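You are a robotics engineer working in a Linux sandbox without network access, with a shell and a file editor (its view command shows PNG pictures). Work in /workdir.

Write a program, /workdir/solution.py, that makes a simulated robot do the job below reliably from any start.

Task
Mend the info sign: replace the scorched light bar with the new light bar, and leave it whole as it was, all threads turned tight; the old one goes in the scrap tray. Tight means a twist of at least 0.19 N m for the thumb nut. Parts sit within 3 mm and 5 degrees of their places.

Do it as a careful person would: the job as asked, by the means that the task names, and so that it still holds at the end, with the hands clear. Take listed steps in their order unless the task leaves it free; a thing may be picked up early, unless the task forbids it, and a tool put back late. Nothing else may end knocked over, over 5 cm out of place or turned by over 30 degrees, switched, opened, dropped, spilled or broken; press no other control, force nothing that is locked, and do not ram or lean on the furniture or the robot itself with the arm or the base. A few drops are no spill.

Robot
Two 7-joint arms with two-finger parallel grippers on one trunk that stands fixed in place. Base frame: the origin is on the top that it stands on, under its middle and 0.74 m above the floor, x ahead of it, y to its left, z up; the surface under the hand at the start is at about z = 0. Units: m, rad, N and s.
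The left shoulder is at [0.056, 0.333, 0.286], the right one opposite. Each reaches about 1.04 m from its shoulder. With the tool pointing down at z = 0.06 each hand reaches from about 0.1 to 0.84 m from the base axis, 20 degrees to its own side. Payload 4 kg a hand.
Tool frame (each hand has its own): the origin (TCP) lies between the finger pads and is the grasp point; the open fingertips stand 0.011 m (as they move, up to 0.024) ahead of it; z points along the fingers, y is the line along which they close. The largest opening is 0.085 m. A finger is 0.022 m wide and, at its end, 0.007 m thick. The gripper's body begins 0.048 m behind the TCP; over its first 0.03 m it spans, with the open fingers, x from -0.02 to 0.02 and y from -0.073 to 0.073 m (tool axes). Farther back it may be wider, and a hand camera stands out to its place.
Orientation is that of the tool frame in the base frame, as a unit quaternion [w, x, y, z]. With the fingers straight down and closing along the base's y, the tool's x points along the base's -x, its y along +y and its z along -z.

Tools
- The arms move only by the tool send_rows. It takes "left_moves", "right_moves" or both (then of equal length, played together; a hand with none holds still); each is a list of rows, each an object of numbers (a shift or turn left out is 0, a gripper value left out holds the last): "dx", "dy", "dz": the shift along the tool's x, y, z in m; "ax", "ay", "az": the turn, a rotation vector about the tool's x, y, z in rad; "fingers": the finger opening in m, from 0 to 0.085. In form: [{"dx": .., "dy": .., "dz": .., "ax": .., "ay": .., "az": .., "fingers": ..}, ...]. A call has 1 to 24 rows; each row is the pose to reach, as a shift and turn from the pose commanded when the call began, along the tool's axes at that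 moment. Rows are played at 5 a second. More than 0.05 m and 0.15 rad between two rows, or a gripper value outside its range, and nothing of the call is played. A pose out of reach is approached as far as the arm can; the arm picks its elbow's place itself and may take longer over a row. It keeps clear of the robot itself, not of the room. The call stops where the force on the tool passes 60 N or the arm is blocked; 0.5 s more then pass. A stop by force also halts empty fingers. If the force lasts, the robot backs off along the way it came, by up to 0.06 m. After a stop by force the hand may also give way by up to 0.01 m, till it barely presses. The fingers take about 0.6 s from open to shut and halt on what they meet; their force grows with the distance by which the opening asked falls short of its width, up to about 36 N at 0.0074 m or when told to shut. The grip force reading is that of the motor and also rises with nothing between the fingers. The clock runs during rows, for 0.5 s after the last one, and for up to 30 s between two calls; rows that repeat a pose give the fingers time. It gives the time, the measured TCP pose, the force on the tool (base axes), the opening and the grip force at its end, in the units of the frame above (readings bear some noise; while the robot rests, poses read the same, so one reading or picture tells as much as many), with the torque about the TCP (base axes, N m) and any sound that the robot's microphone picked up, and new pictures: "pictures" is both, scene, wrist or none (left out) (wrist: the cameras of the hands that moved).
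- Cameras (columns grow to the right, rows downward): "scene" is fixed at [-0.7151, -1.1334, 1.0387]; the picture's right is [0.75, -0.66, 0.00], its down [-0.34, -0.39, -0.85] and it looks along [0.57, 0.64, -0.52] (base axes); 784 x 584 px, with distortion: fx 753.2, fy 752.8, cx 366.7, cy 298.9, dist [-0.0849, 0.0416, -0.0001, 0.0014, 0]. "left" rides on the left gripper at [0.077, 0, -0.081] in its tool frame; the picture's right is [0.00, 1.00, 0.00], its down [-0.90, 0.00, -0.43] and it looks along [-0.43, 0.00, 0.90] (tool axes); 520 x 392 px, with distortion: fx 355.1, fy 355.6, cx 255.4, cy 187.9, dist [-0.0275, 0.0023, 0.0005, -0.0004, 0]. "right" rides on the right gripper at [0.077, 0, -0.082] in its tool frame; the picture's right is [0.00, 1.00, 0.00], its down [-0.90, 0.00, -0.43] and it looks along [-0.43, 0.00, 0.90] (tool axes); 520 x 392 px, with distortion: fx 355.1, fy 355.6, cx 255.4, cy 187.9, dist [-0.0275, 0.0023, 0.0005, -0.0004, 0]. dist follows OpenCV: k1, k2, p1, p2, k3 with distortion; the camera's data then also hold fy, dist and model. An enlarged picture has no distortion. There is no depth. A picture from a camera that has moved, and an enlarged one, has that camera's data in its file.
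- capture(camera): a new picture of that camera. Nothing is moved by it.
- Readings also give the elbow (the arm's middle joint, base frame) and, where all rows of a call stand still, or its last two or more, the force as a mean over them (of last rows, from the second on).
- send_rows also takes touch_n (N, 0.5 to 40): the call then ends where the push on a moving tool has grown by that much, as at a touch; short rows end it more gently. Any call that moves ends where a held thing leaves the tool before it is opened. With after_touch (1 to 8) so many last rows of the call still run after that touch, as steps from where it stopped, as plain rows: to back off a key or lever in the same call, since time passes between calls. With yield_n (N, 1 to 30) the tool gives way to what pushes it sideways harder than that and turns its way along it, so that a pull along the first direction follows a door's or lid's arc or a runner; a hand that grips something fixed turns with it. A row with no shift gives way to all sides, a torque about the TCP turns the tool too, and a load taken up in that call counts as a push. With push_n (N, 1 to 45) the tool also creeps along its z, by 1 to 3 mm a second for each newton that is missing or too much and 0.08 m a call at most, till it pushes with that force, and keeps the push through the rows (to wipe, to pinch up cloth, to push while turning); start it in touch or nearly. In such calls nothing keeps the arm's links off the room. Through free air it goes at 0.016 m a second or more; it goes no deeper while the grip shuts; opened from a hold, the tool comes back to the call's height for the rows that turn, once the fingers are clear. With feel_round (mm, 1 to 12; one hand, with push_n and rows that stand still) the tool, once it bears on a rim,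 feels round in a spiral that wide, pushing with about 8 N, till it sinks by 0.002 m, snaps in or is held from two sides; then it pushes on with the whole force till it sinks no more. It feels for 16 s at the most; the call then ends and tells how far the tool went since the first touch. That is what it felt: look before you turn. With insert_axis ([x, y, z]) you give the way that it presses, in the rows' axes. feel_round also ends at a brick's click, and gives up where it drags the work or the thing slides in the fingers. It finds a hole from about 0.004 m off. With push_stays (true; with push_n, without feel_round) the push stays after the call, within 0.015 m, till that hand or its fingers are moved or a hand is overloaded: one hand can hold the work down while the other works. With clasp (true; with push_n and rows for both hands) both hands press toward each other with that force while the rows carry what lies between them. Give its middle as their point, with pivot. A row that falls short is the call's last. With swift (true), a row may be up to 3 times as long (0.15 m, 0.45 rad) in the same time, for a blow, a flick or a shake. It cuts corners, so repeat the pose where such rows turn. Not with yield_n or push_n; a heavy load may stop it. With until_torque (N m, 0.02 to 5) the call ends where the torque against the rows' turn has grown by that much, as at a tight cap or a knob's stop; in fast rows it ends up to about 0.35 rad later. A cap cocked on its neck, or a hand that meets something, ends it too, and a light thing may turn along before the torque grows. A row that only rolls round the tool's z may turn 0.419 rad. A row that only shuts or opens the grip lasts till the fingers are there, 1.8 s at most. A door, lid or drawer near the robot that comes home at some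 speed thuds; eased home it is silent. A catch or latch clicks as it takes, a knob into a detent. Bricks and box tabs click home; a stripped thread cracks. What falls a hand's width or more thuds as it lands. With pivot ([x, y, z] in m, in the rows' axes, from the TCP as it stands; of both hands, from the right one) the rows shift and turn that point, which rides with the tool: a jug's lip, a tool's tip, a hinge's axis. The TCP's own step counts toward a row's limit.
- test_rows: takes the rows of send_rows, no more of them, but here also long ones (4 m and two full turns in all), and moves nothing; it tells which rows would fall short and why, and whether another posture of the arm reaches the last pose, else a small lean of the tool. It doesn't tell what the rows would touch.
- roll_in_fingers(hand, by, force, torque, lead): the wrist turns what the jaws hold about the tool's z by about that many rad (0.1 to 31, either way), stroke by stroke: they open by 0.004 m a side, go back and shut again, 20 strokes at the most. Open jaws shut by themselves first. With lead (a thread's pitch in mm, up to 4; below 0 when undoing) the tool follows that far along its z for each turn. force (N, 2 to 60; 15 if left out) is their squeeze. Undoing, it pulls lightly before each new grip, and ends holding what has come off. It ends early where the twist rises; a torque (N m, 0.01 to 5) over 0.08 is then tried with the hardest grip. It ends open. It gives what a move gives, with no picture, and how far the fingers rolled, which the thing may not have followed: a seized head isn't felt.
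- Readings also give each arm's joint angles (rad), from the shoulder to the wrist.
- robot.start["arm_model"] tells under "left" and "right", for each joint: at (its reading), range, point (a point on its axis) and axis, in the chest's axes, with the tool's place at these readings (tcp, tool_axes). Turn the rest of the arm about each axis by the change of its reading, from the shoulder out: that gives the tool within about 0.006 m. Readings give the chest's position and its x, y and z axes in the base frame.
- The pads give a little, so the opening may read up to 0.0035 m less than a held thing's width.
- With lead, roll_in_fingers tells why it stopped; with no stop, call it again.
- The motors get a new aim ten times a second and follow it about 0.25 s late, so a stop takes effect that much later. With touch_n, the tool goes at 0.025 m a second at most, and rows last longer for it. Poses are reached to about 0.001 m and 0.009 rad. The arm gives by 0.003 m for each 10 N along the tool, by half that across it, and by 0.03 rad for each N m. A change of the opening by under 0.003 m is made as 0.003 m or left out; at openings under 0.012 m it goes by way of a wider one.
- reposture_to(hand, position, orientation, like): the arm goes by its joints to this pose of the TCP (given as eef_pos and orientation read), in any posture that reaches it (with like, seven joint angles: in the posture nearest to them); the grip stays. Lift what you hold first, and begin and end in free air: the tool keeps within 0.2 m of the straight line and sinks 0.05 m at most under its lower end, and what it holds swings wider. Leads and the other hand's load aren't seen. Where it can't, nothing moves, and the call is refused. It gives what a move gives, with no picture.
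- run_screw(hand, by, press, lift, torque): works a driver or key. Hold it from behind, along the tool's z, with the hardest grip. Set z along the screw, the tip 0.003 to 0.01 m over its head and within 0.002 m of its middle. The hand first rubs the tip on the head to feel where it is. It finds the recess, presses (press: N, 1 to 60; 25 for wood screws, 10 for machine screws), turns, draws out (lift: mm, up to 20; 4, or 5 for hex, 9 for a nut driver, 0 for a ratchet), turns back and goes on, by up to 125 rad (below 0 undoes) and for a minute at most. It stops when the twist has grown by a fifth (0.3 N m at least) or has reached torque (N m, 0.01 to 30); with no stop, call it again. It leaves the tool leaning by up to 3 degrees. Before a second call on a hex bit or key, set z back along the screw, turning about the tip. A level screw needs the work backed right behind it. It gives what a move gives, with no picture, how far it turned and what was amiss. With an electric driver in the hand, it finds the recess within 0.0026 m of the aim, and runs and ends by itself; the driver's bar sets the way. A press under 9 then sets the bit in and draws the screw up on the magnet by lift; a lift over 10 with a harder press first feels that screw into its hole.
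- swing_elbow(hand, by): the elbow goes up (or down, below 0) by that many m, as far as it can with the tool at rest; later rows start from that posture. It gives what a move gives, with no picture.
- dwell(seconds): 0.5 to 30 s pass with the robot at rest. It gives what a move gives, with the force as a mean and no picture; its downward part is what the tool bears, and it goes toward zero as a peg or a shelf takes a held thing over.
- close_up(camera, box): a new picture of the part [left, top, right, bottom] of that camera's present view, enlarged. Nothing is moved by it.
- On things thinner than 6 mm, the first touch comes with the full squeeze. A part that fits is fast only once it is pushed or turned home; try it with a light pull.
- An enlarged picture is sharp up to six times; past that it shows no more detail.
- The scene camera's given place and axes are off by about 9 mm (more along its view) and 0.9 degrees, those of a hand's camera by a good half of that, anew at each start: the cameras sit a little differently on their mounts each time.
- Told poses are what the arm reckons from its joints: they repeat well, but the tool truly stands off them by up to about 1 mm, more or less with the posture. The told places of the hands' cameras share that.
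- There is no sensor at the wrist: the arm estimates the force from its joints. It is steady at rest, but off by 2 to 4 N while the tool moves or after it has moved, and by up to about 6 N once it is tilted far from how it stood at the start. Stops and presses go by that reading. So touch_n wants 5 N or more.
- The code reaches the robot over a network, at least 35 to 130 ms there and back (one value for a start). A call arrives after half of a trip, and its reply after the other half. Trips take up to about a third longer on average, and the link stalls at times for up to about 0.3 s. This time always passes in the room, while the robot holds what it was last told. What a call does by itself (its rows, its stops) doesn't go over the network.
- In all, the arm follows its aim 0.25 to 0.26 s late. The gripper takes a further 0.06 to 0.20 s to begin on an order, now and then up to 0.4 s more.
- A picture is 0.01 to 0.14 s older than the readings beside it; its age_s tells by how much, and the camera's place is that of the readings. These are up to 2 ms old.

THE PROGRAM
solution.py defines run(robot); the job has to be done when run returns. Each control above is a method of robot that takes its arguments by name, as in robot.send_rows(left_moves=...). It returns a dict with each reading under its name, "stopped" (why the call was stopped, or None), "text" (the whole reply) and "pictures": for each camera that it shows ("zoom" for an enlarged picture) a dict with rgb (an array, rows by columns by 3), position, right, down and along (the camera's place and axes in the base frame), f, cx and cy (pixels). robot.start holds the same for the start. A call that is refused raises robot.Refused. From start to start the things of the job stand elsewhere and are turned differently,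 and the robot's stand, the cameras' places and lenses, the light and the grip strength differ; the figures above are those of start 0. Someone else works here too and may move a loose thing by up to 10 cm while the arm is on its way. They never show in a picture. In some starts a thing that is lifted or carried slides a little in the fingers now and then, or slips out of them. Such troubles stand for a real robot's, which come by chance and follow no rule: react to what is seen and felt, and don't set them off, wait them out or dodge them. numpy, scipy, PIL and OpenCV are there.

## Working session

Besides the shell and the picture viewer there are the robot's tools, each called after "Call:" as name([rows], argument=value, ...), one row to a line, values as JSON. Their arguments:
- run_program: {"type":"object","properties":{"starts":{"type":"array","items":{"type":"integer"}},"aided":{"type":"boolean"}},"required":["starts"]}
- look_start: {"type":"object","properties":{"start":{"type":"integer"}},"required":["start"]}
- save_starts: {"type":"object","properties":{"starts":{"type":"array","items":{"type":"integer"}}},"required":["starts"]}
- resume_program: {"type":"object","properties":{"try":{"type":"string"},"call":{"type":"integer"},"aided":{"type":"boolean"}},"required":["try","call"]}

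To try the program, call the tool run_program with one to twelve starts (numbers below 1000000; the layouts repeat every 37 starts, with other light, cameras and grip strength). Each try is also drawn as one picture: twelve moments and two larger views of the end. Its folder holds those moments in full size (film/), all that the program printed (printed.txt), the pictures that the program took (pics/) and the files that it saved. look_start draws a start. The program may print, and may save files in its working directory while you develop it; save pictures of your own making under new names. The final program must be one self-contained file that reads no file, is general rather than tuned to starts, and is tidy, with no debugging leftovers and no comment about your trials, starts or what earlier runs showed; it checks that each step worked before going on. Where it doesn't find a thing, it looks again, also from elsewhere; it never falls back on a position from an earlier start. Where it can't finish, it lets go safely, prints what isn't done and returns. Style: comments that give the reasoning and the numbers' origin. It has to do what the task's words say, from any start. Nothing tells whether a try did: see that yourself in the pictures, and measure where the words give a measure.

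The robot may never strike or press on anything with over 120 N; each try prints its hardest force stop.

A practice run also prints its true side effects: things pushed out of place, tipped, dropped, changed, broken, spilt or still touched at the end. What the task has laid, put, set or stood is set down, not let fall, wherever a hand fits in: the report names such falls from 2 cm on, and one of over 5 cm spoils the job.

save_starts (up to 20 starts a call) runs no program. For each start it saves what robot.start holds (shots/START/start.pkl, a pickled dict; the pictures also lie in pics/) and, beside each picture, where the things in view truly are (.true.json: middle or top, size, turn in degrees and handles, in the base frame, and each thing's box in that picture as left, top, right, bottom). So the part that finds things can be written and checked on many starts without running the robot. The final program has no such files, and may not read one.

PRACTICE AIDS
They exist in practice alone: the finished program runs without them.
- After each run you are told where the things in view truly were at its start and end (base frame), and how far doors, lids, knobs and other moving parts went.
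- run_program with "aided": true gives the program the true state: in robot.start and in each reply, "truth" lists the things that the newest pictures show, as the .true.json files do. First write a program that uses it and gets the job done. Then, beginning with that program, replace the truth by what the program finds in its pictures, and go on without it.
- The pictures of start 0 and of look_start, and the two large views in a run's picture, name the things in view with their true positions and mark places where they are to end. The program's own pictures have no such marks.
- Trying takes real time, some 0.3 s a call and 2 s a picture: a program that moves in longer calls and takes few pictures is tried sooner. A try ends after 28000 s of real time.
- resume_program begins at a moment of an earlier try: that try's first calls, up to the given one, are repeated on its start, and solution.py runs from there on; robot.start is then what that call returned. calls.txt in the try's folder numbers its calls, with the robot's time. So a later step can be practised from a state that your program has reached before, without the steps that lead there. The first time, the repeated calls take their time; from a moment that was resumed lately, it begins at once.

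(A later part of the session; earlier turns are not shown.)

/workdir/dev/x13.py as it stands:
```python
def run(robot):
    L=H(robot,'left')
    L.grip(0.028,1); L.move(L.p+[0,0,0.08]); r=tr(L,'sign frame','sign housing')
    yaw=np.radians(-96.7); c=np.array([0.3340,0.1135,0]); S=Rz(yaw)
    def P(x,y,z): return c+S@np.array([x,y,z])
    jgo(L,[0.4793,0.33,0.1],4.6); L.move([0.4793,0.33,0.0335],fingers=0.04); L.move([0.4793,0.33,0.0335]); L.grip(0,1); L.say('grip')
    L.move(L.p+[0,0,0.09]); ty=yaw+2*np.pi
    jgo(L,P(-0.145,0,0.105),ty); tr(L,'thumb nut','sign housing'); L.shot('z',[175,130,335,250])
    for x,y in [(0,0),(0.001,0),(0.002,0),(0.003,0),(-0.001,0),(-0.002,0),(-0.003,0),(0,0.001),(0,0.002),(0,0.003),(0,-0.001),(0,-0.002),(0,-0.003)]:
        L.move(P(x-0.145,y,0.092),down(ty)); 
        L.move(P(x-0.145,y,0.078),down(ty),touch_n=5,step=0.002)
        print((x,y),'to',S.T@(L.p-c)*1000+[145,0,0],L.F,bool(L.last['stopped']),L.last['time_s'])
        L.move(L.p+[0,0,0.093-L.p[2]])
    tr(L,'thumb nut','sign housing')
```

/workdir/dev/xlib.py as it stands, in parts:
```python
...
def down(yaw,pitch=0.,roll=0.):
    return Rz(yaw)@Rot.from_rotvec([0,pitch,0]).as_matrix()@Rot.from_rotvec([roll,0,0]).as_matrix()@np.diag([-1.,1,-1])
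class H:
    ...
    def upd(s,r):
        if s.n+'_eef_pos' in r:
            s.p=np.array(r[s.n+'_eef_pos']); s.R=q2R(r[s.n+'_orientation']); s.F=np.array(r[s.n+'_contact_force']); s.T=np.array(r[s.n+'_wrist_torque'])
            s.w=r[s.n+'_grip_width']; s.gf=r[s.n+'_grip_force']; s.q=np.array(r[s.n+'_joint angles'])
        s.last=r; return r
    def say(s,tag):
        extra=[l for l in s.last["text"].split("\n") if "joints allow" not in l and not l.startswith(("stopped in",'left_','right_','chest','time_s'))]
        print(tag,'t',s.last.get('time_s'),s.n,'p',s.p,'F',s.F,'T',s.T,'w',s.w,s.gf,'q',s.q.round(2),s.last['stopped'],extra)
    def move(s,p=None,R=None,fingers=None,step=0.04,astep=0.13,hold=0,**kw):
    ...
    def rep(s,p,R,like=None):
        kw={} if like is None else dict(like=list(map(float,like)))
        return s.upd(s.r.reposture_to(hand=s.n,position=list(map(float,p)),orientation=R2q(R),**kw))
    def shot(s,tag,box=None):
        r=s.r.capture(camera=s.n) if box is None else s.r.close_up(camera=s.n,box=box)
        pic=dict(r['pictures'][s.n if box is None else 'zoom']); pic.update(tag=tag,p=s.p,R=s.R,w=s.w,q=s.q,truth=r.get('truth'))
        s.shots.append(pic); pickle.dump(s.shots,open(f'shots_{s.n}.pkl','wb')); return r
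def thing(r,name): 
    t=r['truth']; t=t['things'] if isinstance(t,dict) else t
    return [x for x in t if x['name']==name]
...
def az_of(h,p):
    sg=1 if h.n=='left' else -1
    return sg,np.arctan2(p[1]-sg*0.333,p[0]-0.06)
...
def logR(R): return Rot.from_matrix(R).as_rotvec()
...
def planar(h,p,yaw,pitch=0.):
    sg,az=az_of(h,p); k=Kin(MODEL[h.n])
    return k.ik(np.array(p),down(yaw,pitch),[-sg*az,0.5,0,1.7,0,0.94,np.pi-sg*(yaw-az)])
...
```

View /workdir/dev/sheet0.jpg

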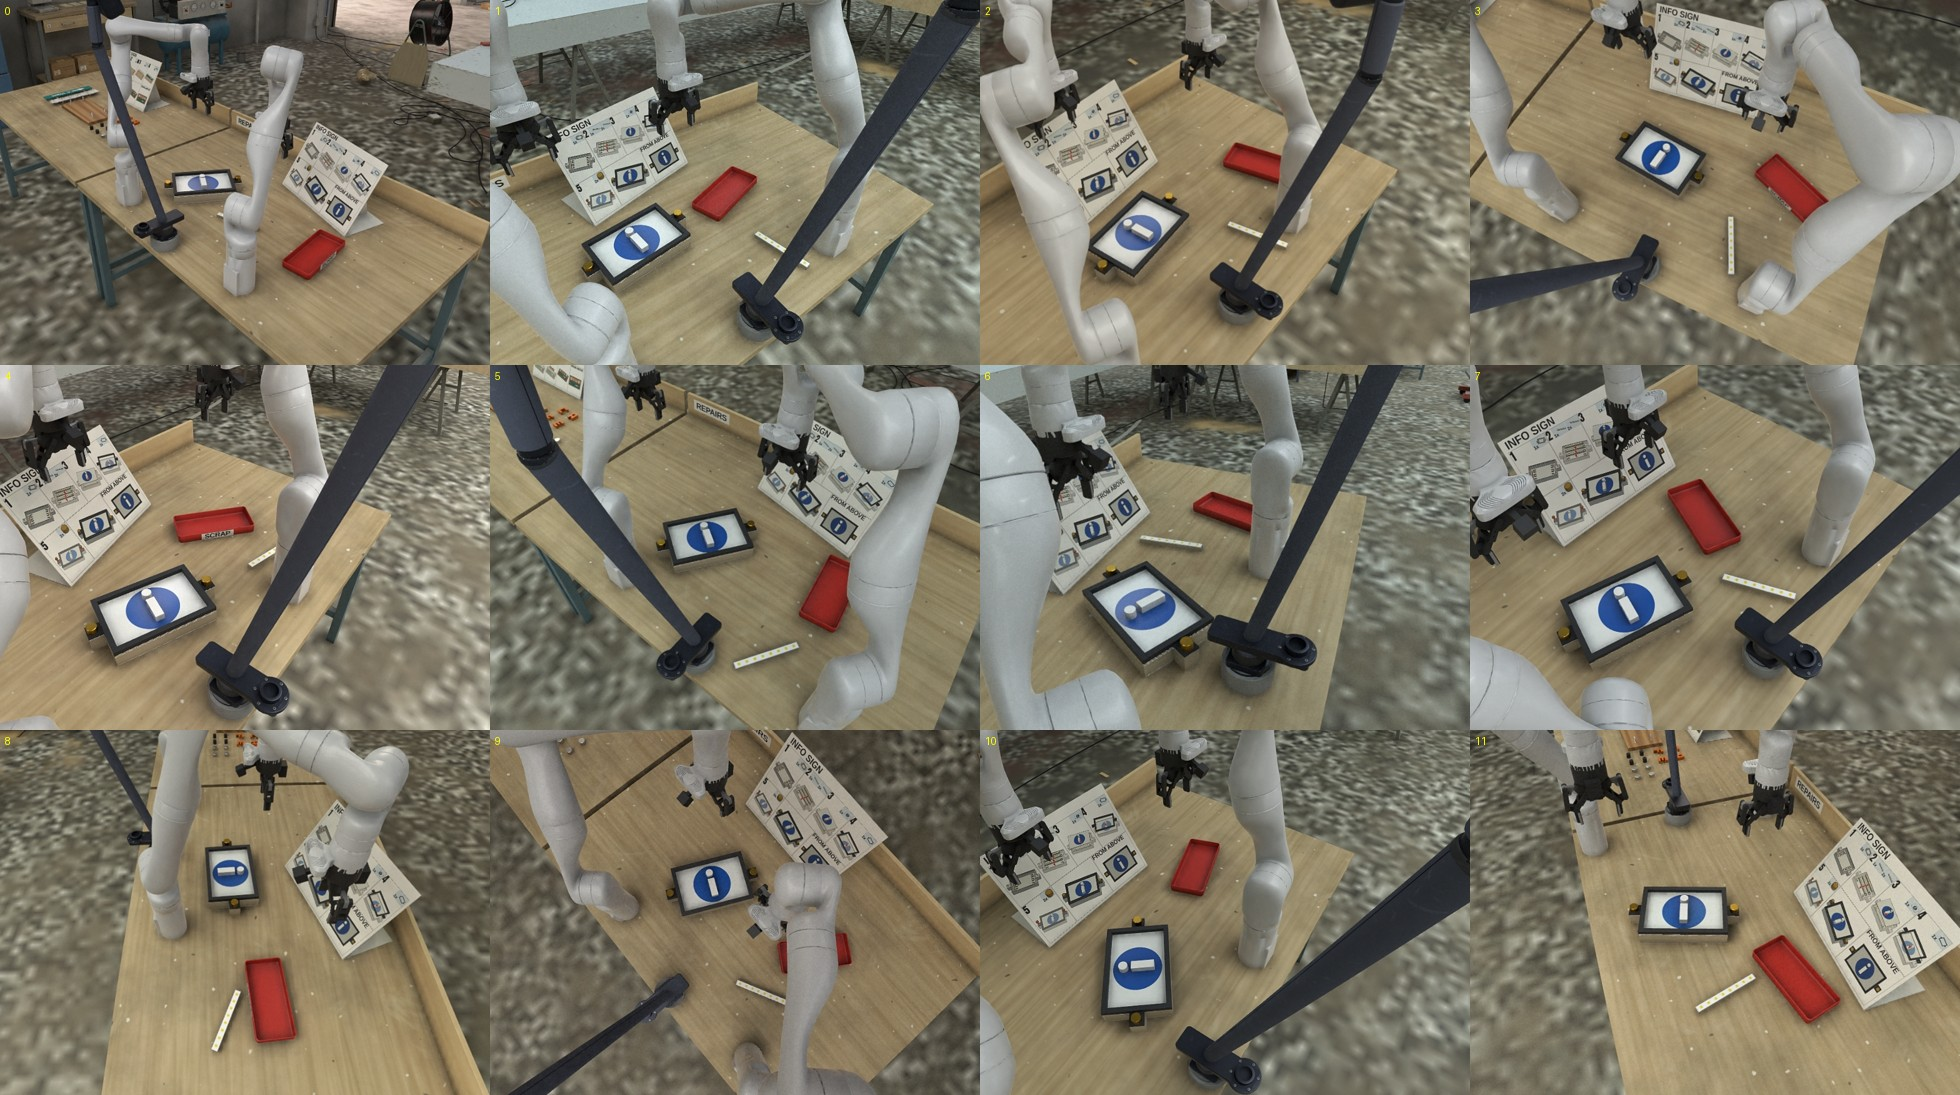

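View /workdir/dev/sheet1.jpg

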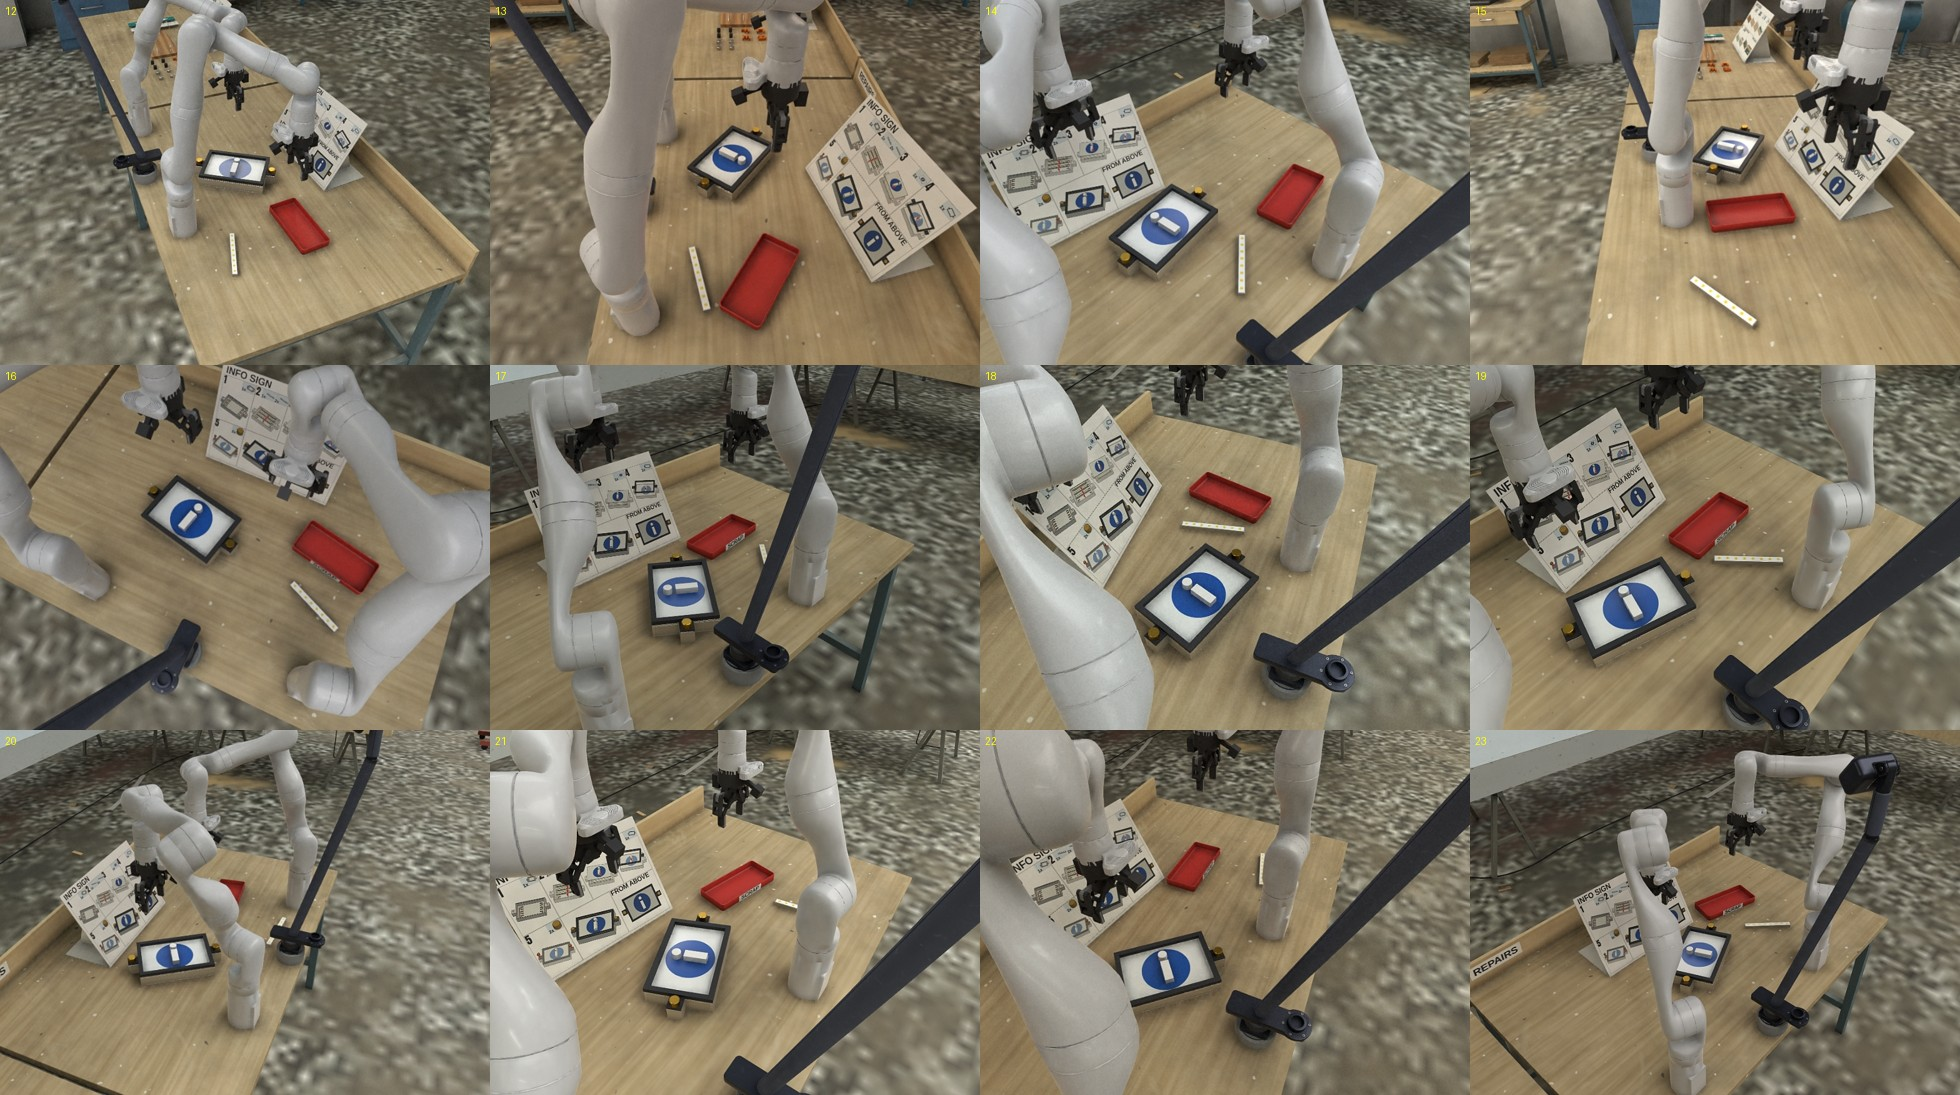

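```bash
cd /workdir && cat > dev/plan.py <<'EOF'
import json,pickle,numpy as np,cv2
def layouts():
    out=[]
    for s in range(37):
        d=pickle.load(open(f'shots/{s}/start.pkl','rb')); T={}
        for c in ['scene','left','right']:
            for t in json.load(open(f'shots/{s}/pics/000_{c}.true.json'))['things']: T[t['name']]=t
        out.append((d,T))
    return out
if __name__=='__main__':
    W=240; sc=150
    sheet=np.full((5*190,8*W,3),255,np.uint8)
    for s,(d,T) in enumerate(layouts()):
        im=np.full((190,W,3),235,np.uint8); px=lambda p:(int(W/2-p[1]*sc),int(165-p[0]*sc))
        def rect(c,yaw,a,b,col):
            R=np.array([[np.cos(yaw),-np.sin(yaw)],[np.sin(yaw),np.cos(yaw)]])
            cv2.fillPoly(im,[np.array([px(np.array(c[:2])+R@[i*a/2,j*b/2]) for i,j in [(1,1),(1,-1),(-1,-1),(-1,1)]])],col)
        for n,col in [('repair leaflet',(150,150,150)),('sign housing',(200,50,0)),('scrap tray',(0,0,220)),('new light bar',(0,150,150))]:
            if n in T: t=T[n]; rect(t['centre'],np.radians(t['yaw']),t['size'][0],t['size'][1],col)
        for y in (0.33,-0.33):
            cv2.circle(im,px((0.06,y)),7,(0,0,0),-1); cv2.circle(im,px((0.06,y)),int(.26*sc),(0,160,0),1); cv2.circle(im,px((0.06,y)),int(.72*sc),(0,160,0),1)
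        cv2.circle(im,px((0,0)),6,(0,0,0),-1)
        for h in ('left','right'): cv2.drawMarker(im,px(d[h+'_eef_pos']),(255,0,255),0,6)
        cv2.putText(im,str(s),(3,14),0,0.5,(0,0,0),1); cv2.rectangle(im,(0,0),(W-1,189),(0,0,0))
        sheet[s//8*190:s//8*190+190,s%8*W:s%8*W+W]=im
        print(s,[ (n[:6],T[n]['centre'][:2],T[n]['yaw']) for n in ('sign housing','new light bar','repair leaflet') if n in T], np.round([d['left_eef_pos'][2],d['right_eef_pos'][2]],2))
    cv2.imwrite('dev/plan.png',sheet)
EOF
python3 dev/plan.py
```

```text
0 [('sign h', [0.325, 0.187], -32.0), ('new li', [0.279, -0.077], -74.0), ('repair', [0.66, -0.216], -104.0)] [0.3  0.25]
1 [('sign h', [0.369, 0.125], -85.0), ('new li', [0.122, -0.199], 11.0), ('repair', [0.674, 0.01], -76.0)] [0.34 0.3 ]
2 [('sign h', [0.34, 0.006], -83.0), ('new li', [0.095, -0.218], 13.0), ('repair', [0.607, -0.051], -84.0)] [0.34 0.25]
3 [('sign h', [0.337, 0.112], -97.0), ('new li', [0.171, -0.212], -157.0), ('repair', [0.713, 0.101], -85.0)] [0.33 0.3 ]
4 [('sign h', [0.271, -0.049], -111.0), ('new li', [0.167, -0.421], 78.0), ('repair', [0.667, -0.158], -74.0)] [0.31 0.32]
5 [('sign h', [0.305, 0.221], -34.0), ('new li', [0.113, -0.143], 148.0), ('repair', [0.684, 0.028], -101.0)] [0.26 0.33]
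6 [('sign h', [0.245, -0.045], -27.0), ('new li', [0.333, -0.324], 9.0), ('repair', [0.569, -0.245], -89.0)] [0.27 0.3 ]
7 [('sign h', [0.301, 0.121], -109.0), ('new li', [0.113, -0.133], 22.0), ('repair', [0.663, -0.12], -92.0)] [0.32 0.27]
8 [('sign h', [0.259, -0.134], -87.0), ('new li', [0.227, -0.647], 66.0), ('repair', [0.622, -0.246], -72.0)] [0.28 0.33]
9 [('sign h', [0.342, 0.19], -25.0), ('new li', [0.232, -0.197], 117.0), ('repair', [0.727, 0.14], -92.0)] [0.31 0.28]
10 [('sign h', [0.288, -0.102], -51.0), ('repair', [0.644, -0.242], -94.0)] [0.29 0.29]
11 [('sign h', [0.473, -0.125], 71.0), ('new li', [0.746, -0.097], 103.0), ('repair', [0.699, 0.322], -2.0)] [0.26 0.34]
12 [('sign h', [0.334, -0.128], -34.0), ('new li', [0.176, -0.511], -108.0), ('repair', [0.696, -0.123], -85.0)] [0.27 0.28]
13 [('sign h', [0.296, 0.168], -126.0), ('new li', [0.197, -0.233], 104.0), ('repair', [0.68, -0.029], -76.0)] [0.31 0.32]
14 [('sign h', [0.432, -0.092], -82.0), ('new li', [0.219, -0.164], -49.0), ('repair', [0.696, -0.012], -97.0)] [0.34 0.27]
15 [('sign h', [0.257, -0.05], -121.0), ('new li', [0.147, -0.626], -47.0), ('repair', [0.57, -0.174], -78.0)] [0.35 0.35]
16 [('sign h', [0.352, 0.152], -102.0), ('new li', [0.265, -0.278], -114.0), ('repair', [0.678, 0.01], -91.0)] [0.35 0.26]
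17 [('sign h', [0.281, -0.065], -37.0), ('new li', [0.233, -0.369], 138.0), ('repair', [0.632, -0.078], -93.0)] [0.35 0.29]
18 [('sign h', [0.245, -0.098], -107.0), ('new li', [0.31, -0.341], -165.0), ('repair', [0.607, -0.233], -83.0)] [0.29 0.3 ]
19 [('sign h', [0.339, 0.005], -107.0), ('new li', [0.235, -0.307], -140.0), ('repair', [0.634, -0.112], -81.0)] [0.25 0.35]
20 [('sign h', [0.363, 0.186], -146.0), ('new li', [0.083, -0.111], -93.0), ('repair', [0.661, 0.078], -90.0)] [0.34 0.29]
21 [('sign h', [0.335, -0.208], -66.0), ('new li', [0.188, -0.578], 9.0), ('repair', [0.659, -0.171], -101.0)] [0.33 0.26]
22 [('sign h', [0.268, -0.048], -138.0), ('new li', [0.17, -0.583], -74.0), ('repair', [0.603, -0.211], -100.0)] [0.25 0.33]
23 [('sign h', [0.358, -0.058], -66.0), ('new li', [0.291, -0.386], 45.0), ('repair', [0.628, -0.003], -92.0)] [0.26 0.33]
24 [('sign h', [0.411, 0.208], -91.0), ('new li', [0.093, -0.141], 71.0), ('repair', [0.691, 0.086], -97.0)] [0.3  0.35]
25 [('sign h', [0.313, -0.103], -57.0), ('new li', [0.161, -0.402], 71.0), ('repair', [0.675, -0.327], -84.0)] [0.3  0.24]
26 [('sign h', [0.42, -0.046], -119.0), ('new li', [0.251, -0.372], 135.0), ('repair', [0.735, -0.164], -90.0)] [0.28 0.33]
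27 [('sign h', [0.283, 0.176], -110.0), ('new li', [0.154, -0.112], -39.0), ('repair', [0.627, 0.061], -87.0)] [0.34 0.25]
28 [('sign h', [0.38, 0.097], -82.0), ('new li', [0.173, -0.151], 81.0), ('repair', [0.664, 0.125], -87.0)] [0.34 0.28]
29 [('sign h', [0.266, -0.072], -134.0), ('new li', [0.22, -0.465], -152.0), ('repair', [0.671, -0.086], -92.0)] [0.26 0.27]
30 [('sign h', [0.368, 0.079], -68.0), ('new li', [0.119, -0.181], 55.0), ('repair', [0.636, -0.02], -88.0)] [0.3 0.3]
31 [('sign h', [0.421, 0.156], -99.0), ('new li', [0.224, -0.085], -26.0), ('repair', [0.665, 0.008], -87.0)] [0.29 0.3 ]
32 [('sign h', [0.404, 0.067], -110.0), ('new li', [0.147, -0.188], -175.0), ('repair', [0.689, -0.011], -94.0)] [0.34 0.33]
33 [('sign h', [0.396, 0.185], -58.0), ('new li', [0.172, -0.252], -96.0), ('repair', [0.705, 0.106], -98.0)] [0.35 0.25]
34 [('sign h', [0.306, 0.13], -154.0), ('new li', [0.155, -0.21], 88.0), ('repair', [0.7, 0.093], -100.0)] [0.25 0.25]
35 [('sign h', [0.264, 0.072], -39.0), ('new li', [0.234, -0.272], -86.0), ('repair', [0.661, 0.095], -84.0)] [0.29 0.26]
36 [('sign h', [0.31, 0.27], -121.0), ('new li', [0.204, -0.228], 177.0), ('repair', [0.706, 0.112], -88.0)] [0.25 0.28]
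```

View /workdir/dev/plan.png

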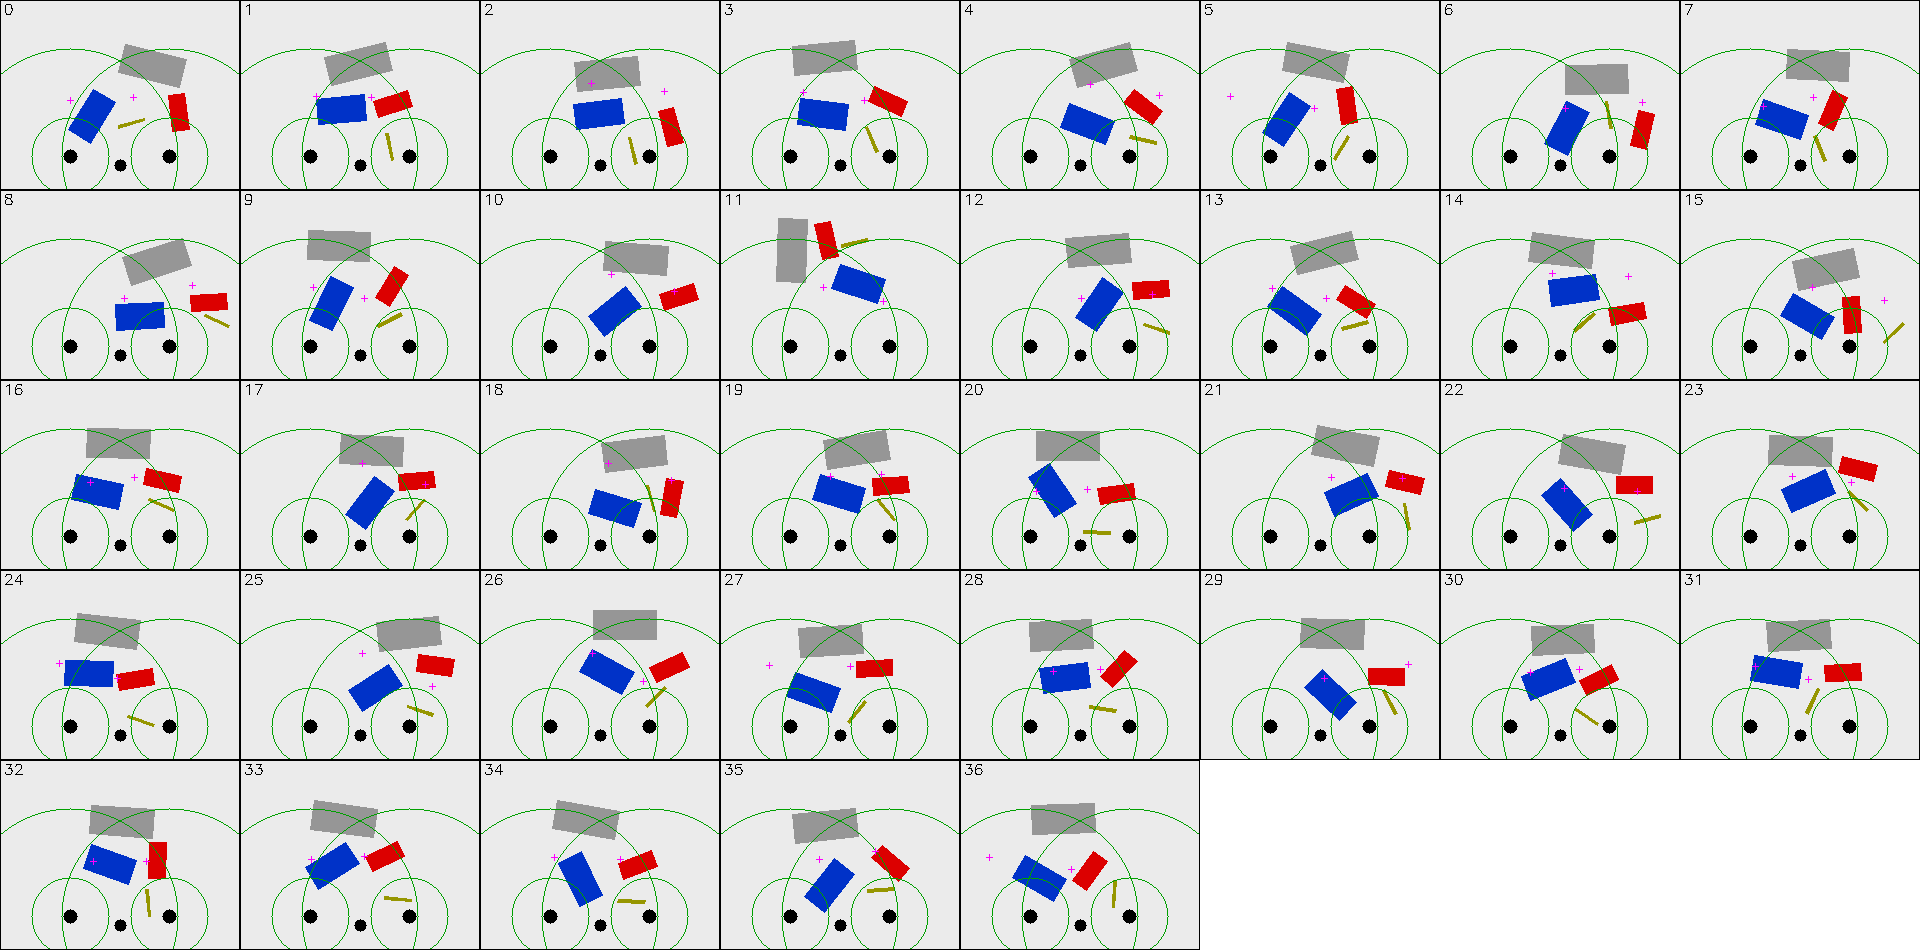

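```bash
cd /workdir && cat > dev/lst.py <<'EOF'
import pickle,sys,glob,numpy as np,cv2
np.set_printoptions(precision=3,suppress=True)
def load(run):
    out=[]
    for f in sorted(glob.glob(f'runs/{run}_*/shots_*.pkl')): out+=pickle.load(open(f,'rb'))
    return out
if __name__=='__main__':
    run=sys.argv[1]; S=load(run); ims=[]
    for i,s in enumerate(S):
        im=cv2.resize(s['rgb'],(320,240),interpolation=cv2.INTER_AREA)[:,:,::-1].copy(); cv2.putText(im,f"{run}:{i} {s['tag']}",(3,14),0,0.5,(0,255,255),1); ims.append(im)
    while len(ims)%6: ims.append(ims[0]*0)
    cv2.imwrite(f'dev/m{run}.jpg',np.vstack([np.hstack(ims[i:i+6]) for i in range(0,len(ims),6)]))
    print(len(S),[k for k in S[0]])
EOF
python3 dev/lst.py 005; python3 dev/lst.py 012; python3 dev/lst.py 014; python3 dev/lst.py 011
```

```text
11 ['position', 'right', 'down', 'along', 'f', 'cx', 'cy', 'fy', 'dist', 'model', 'age_s', 'rgb', 'tag', 'p', 'R', 'w', 'q', 'truth']
23 ['position', 'right', 'down', 'along', 'f', 'cx', 'cy', 'fy', 'dist', 'model', 'age_s', 'rgb', 'tag', 'p', 'R', 'w', 'q', 'truth']
20 ['position', 'right', 'down', 'along', 'f', 'cx', 'cy', 'fy', 'dist', 'model', 'age_s', 'rgb', 'tag', 'p', 'R', 'w', 'q', 'truth']
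7 ['position', 'right', 'down', 'along', 'f', 'cx', 'cy', 'fy', 'dist', 'model', 'age_s', 'rgb', 'tag', 'p', 'R', 'w', 'q', 'truth']
```

View /workdir/dev/m012.jpg

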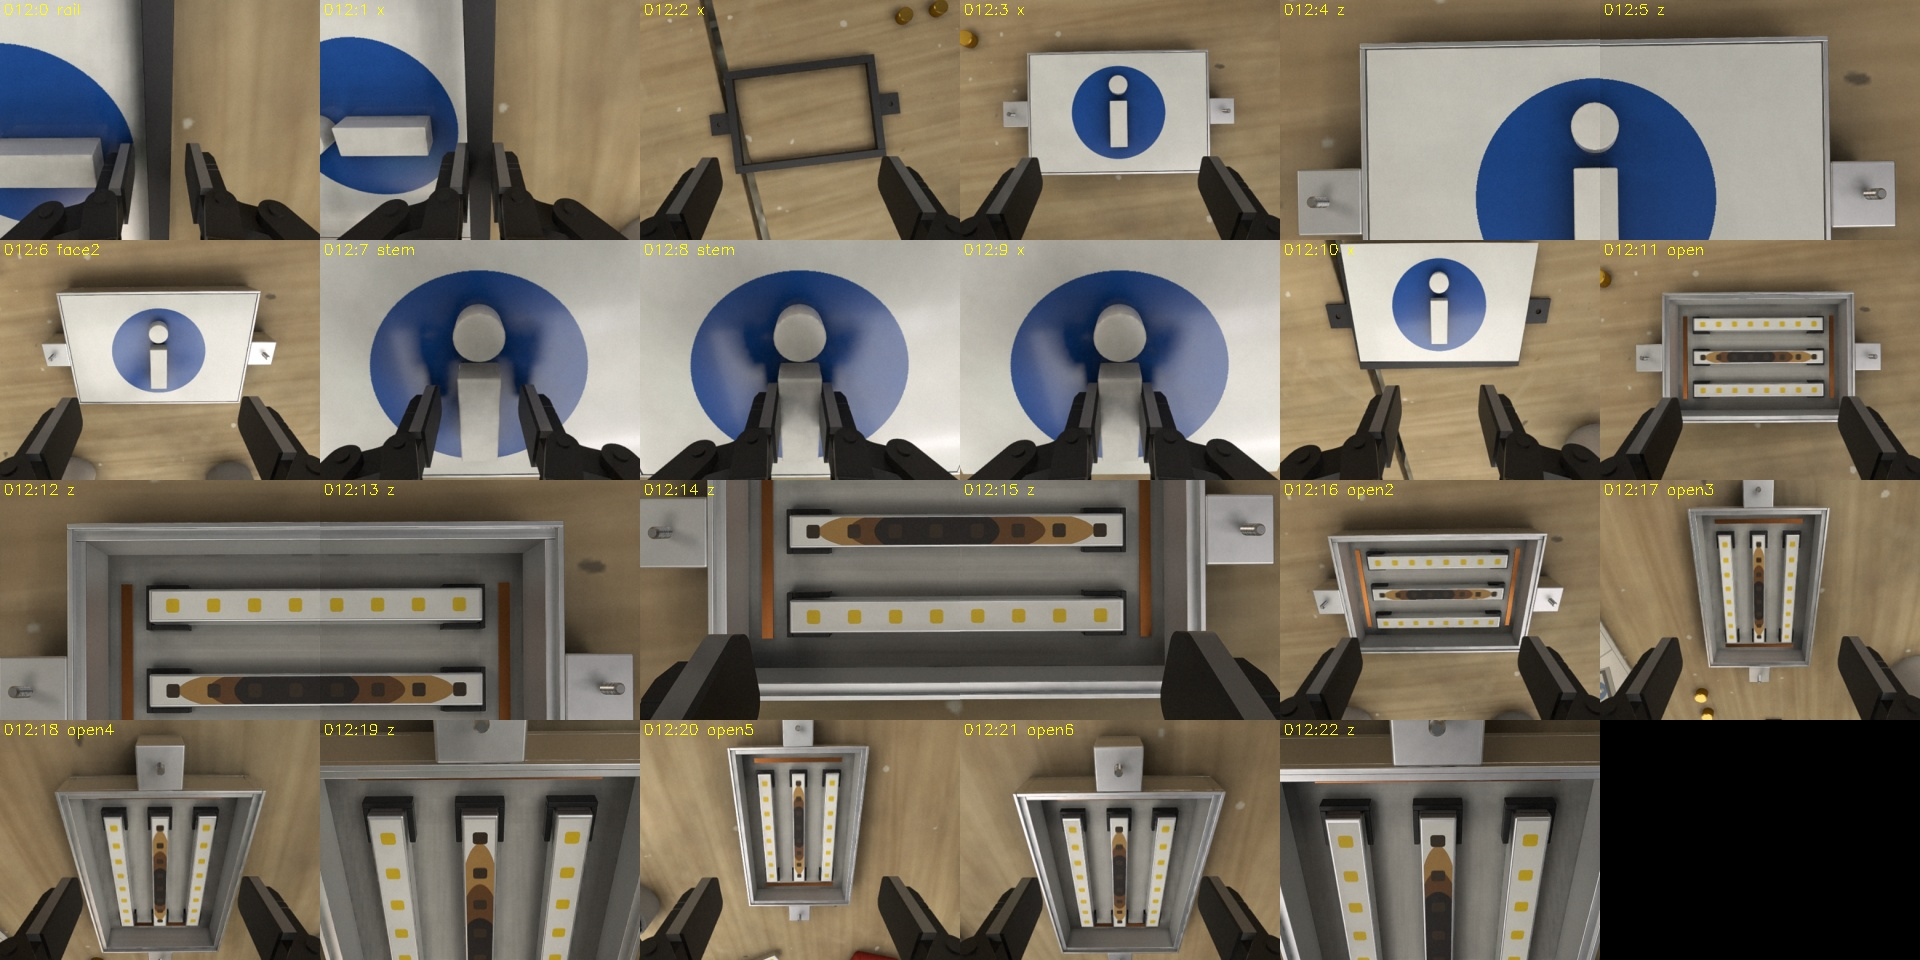

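View /workdir/dev/m014.jpg

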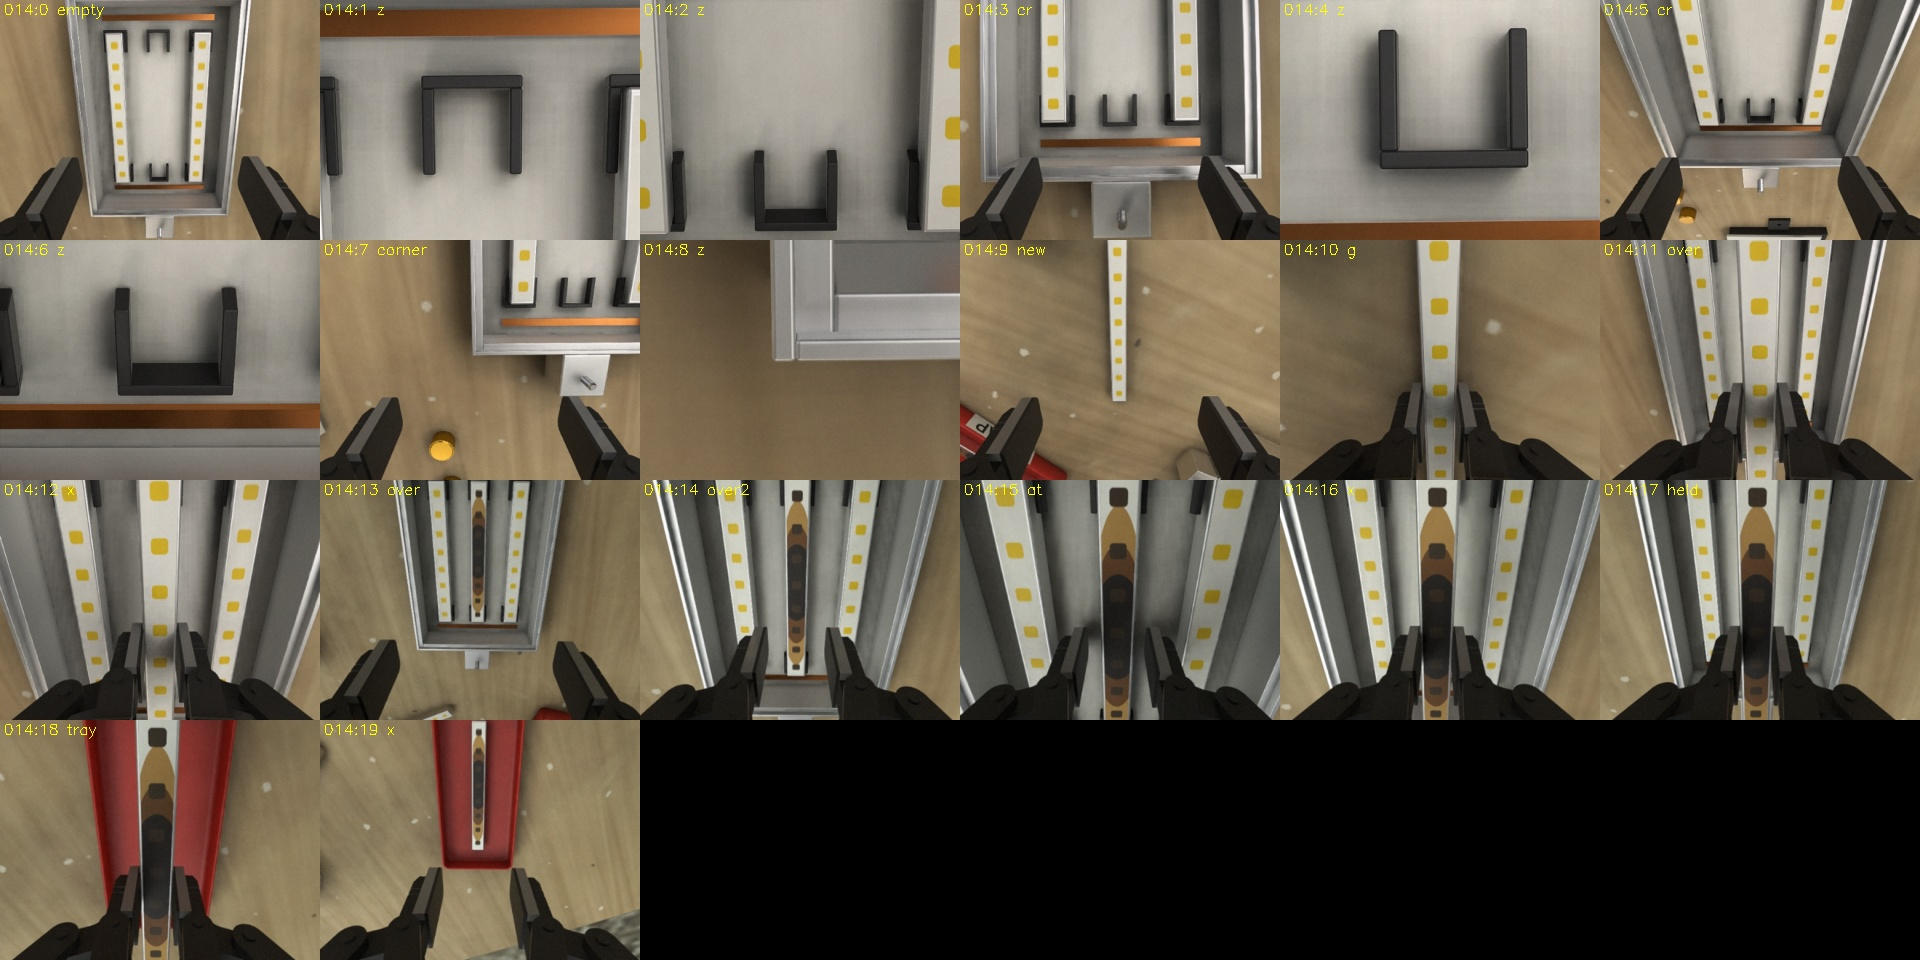

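```bash
cd /workdir && cat > dev/x17.py <<'EOF'
def quiet(h,p,yaw,pitch=0.):
    q=planar(h,p,yaw,pitch)
    try: h.rep(p,down(yaw,pitch),like=q); return True
    except h.r.Refused as e: print('refused',h.n,p,yaw,e); return False
def run(robot):
    L=H(robot,'left'); R=H(robot,'right'); sign=None
    print(L.q,R.q)
    for h in (L,R): h.move(h.p+[0,0,0.40-h.p[2]])
    for h,sg in ((L,1),(R,-1)):
        ys=[0.8,2.37,3.94,5.5]
        if h.q[6]<0: ys=ys[::-1]
        for y in ys:
            if quiet(h,[0.40,sg*0.30,0.45],sg*y):
                r=h.shot('survey'); sign=(thing(r,'sign frame') or [sign])[0]
        h.say('survey')
    print(sign)
    c=np.array(sign['centre'])
    for h,o,sg in ((L,R,1),(R,L,-1)):
        quiet(o,[0.2,-sg*0.62,0.42],-sg*(np.pi+1.1))
        _,az=az_of(h,c)
        for z,ys in ((0.32,[5.24,3.14,1.05]),(0.14,[1.05,3.14,5.24])):
            for y in ys:
                if quiet(h,[c[0],c[1],z],az+sg*y): h.shot('cal')
        h.say('cal')
        if sg==1:
            h.move([c[0],c[1],0.16]); p0=h.p.copy(); R0=h.R.copy(); cmd=np.zeros(3)
            for d in [(0,0,0)]*2+[(0,0,0.001)]*6+[(0.0003,0,0)]*5+[(0,0.0003,0)]*5+[(0,0,0.005)]*3+[(0,0,-0.01)]*3+[(0,0,0.0005)]*5:
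                cmd+=d; h.upd(robot.send_rows(left_moves=[dict(dx=d[0],dy=d[1],dz=d[2])])); print(d,((R0.T@(h.p-p0)-cmd)*1000).round(1),(logR(R0.T@h.R)*1000).round(0),h.F)
        h.move([c[0],c[1],0.36])
EOF
cat dev/xlib.py dev/x17.py > solution.py
```

```text
(no output)
```

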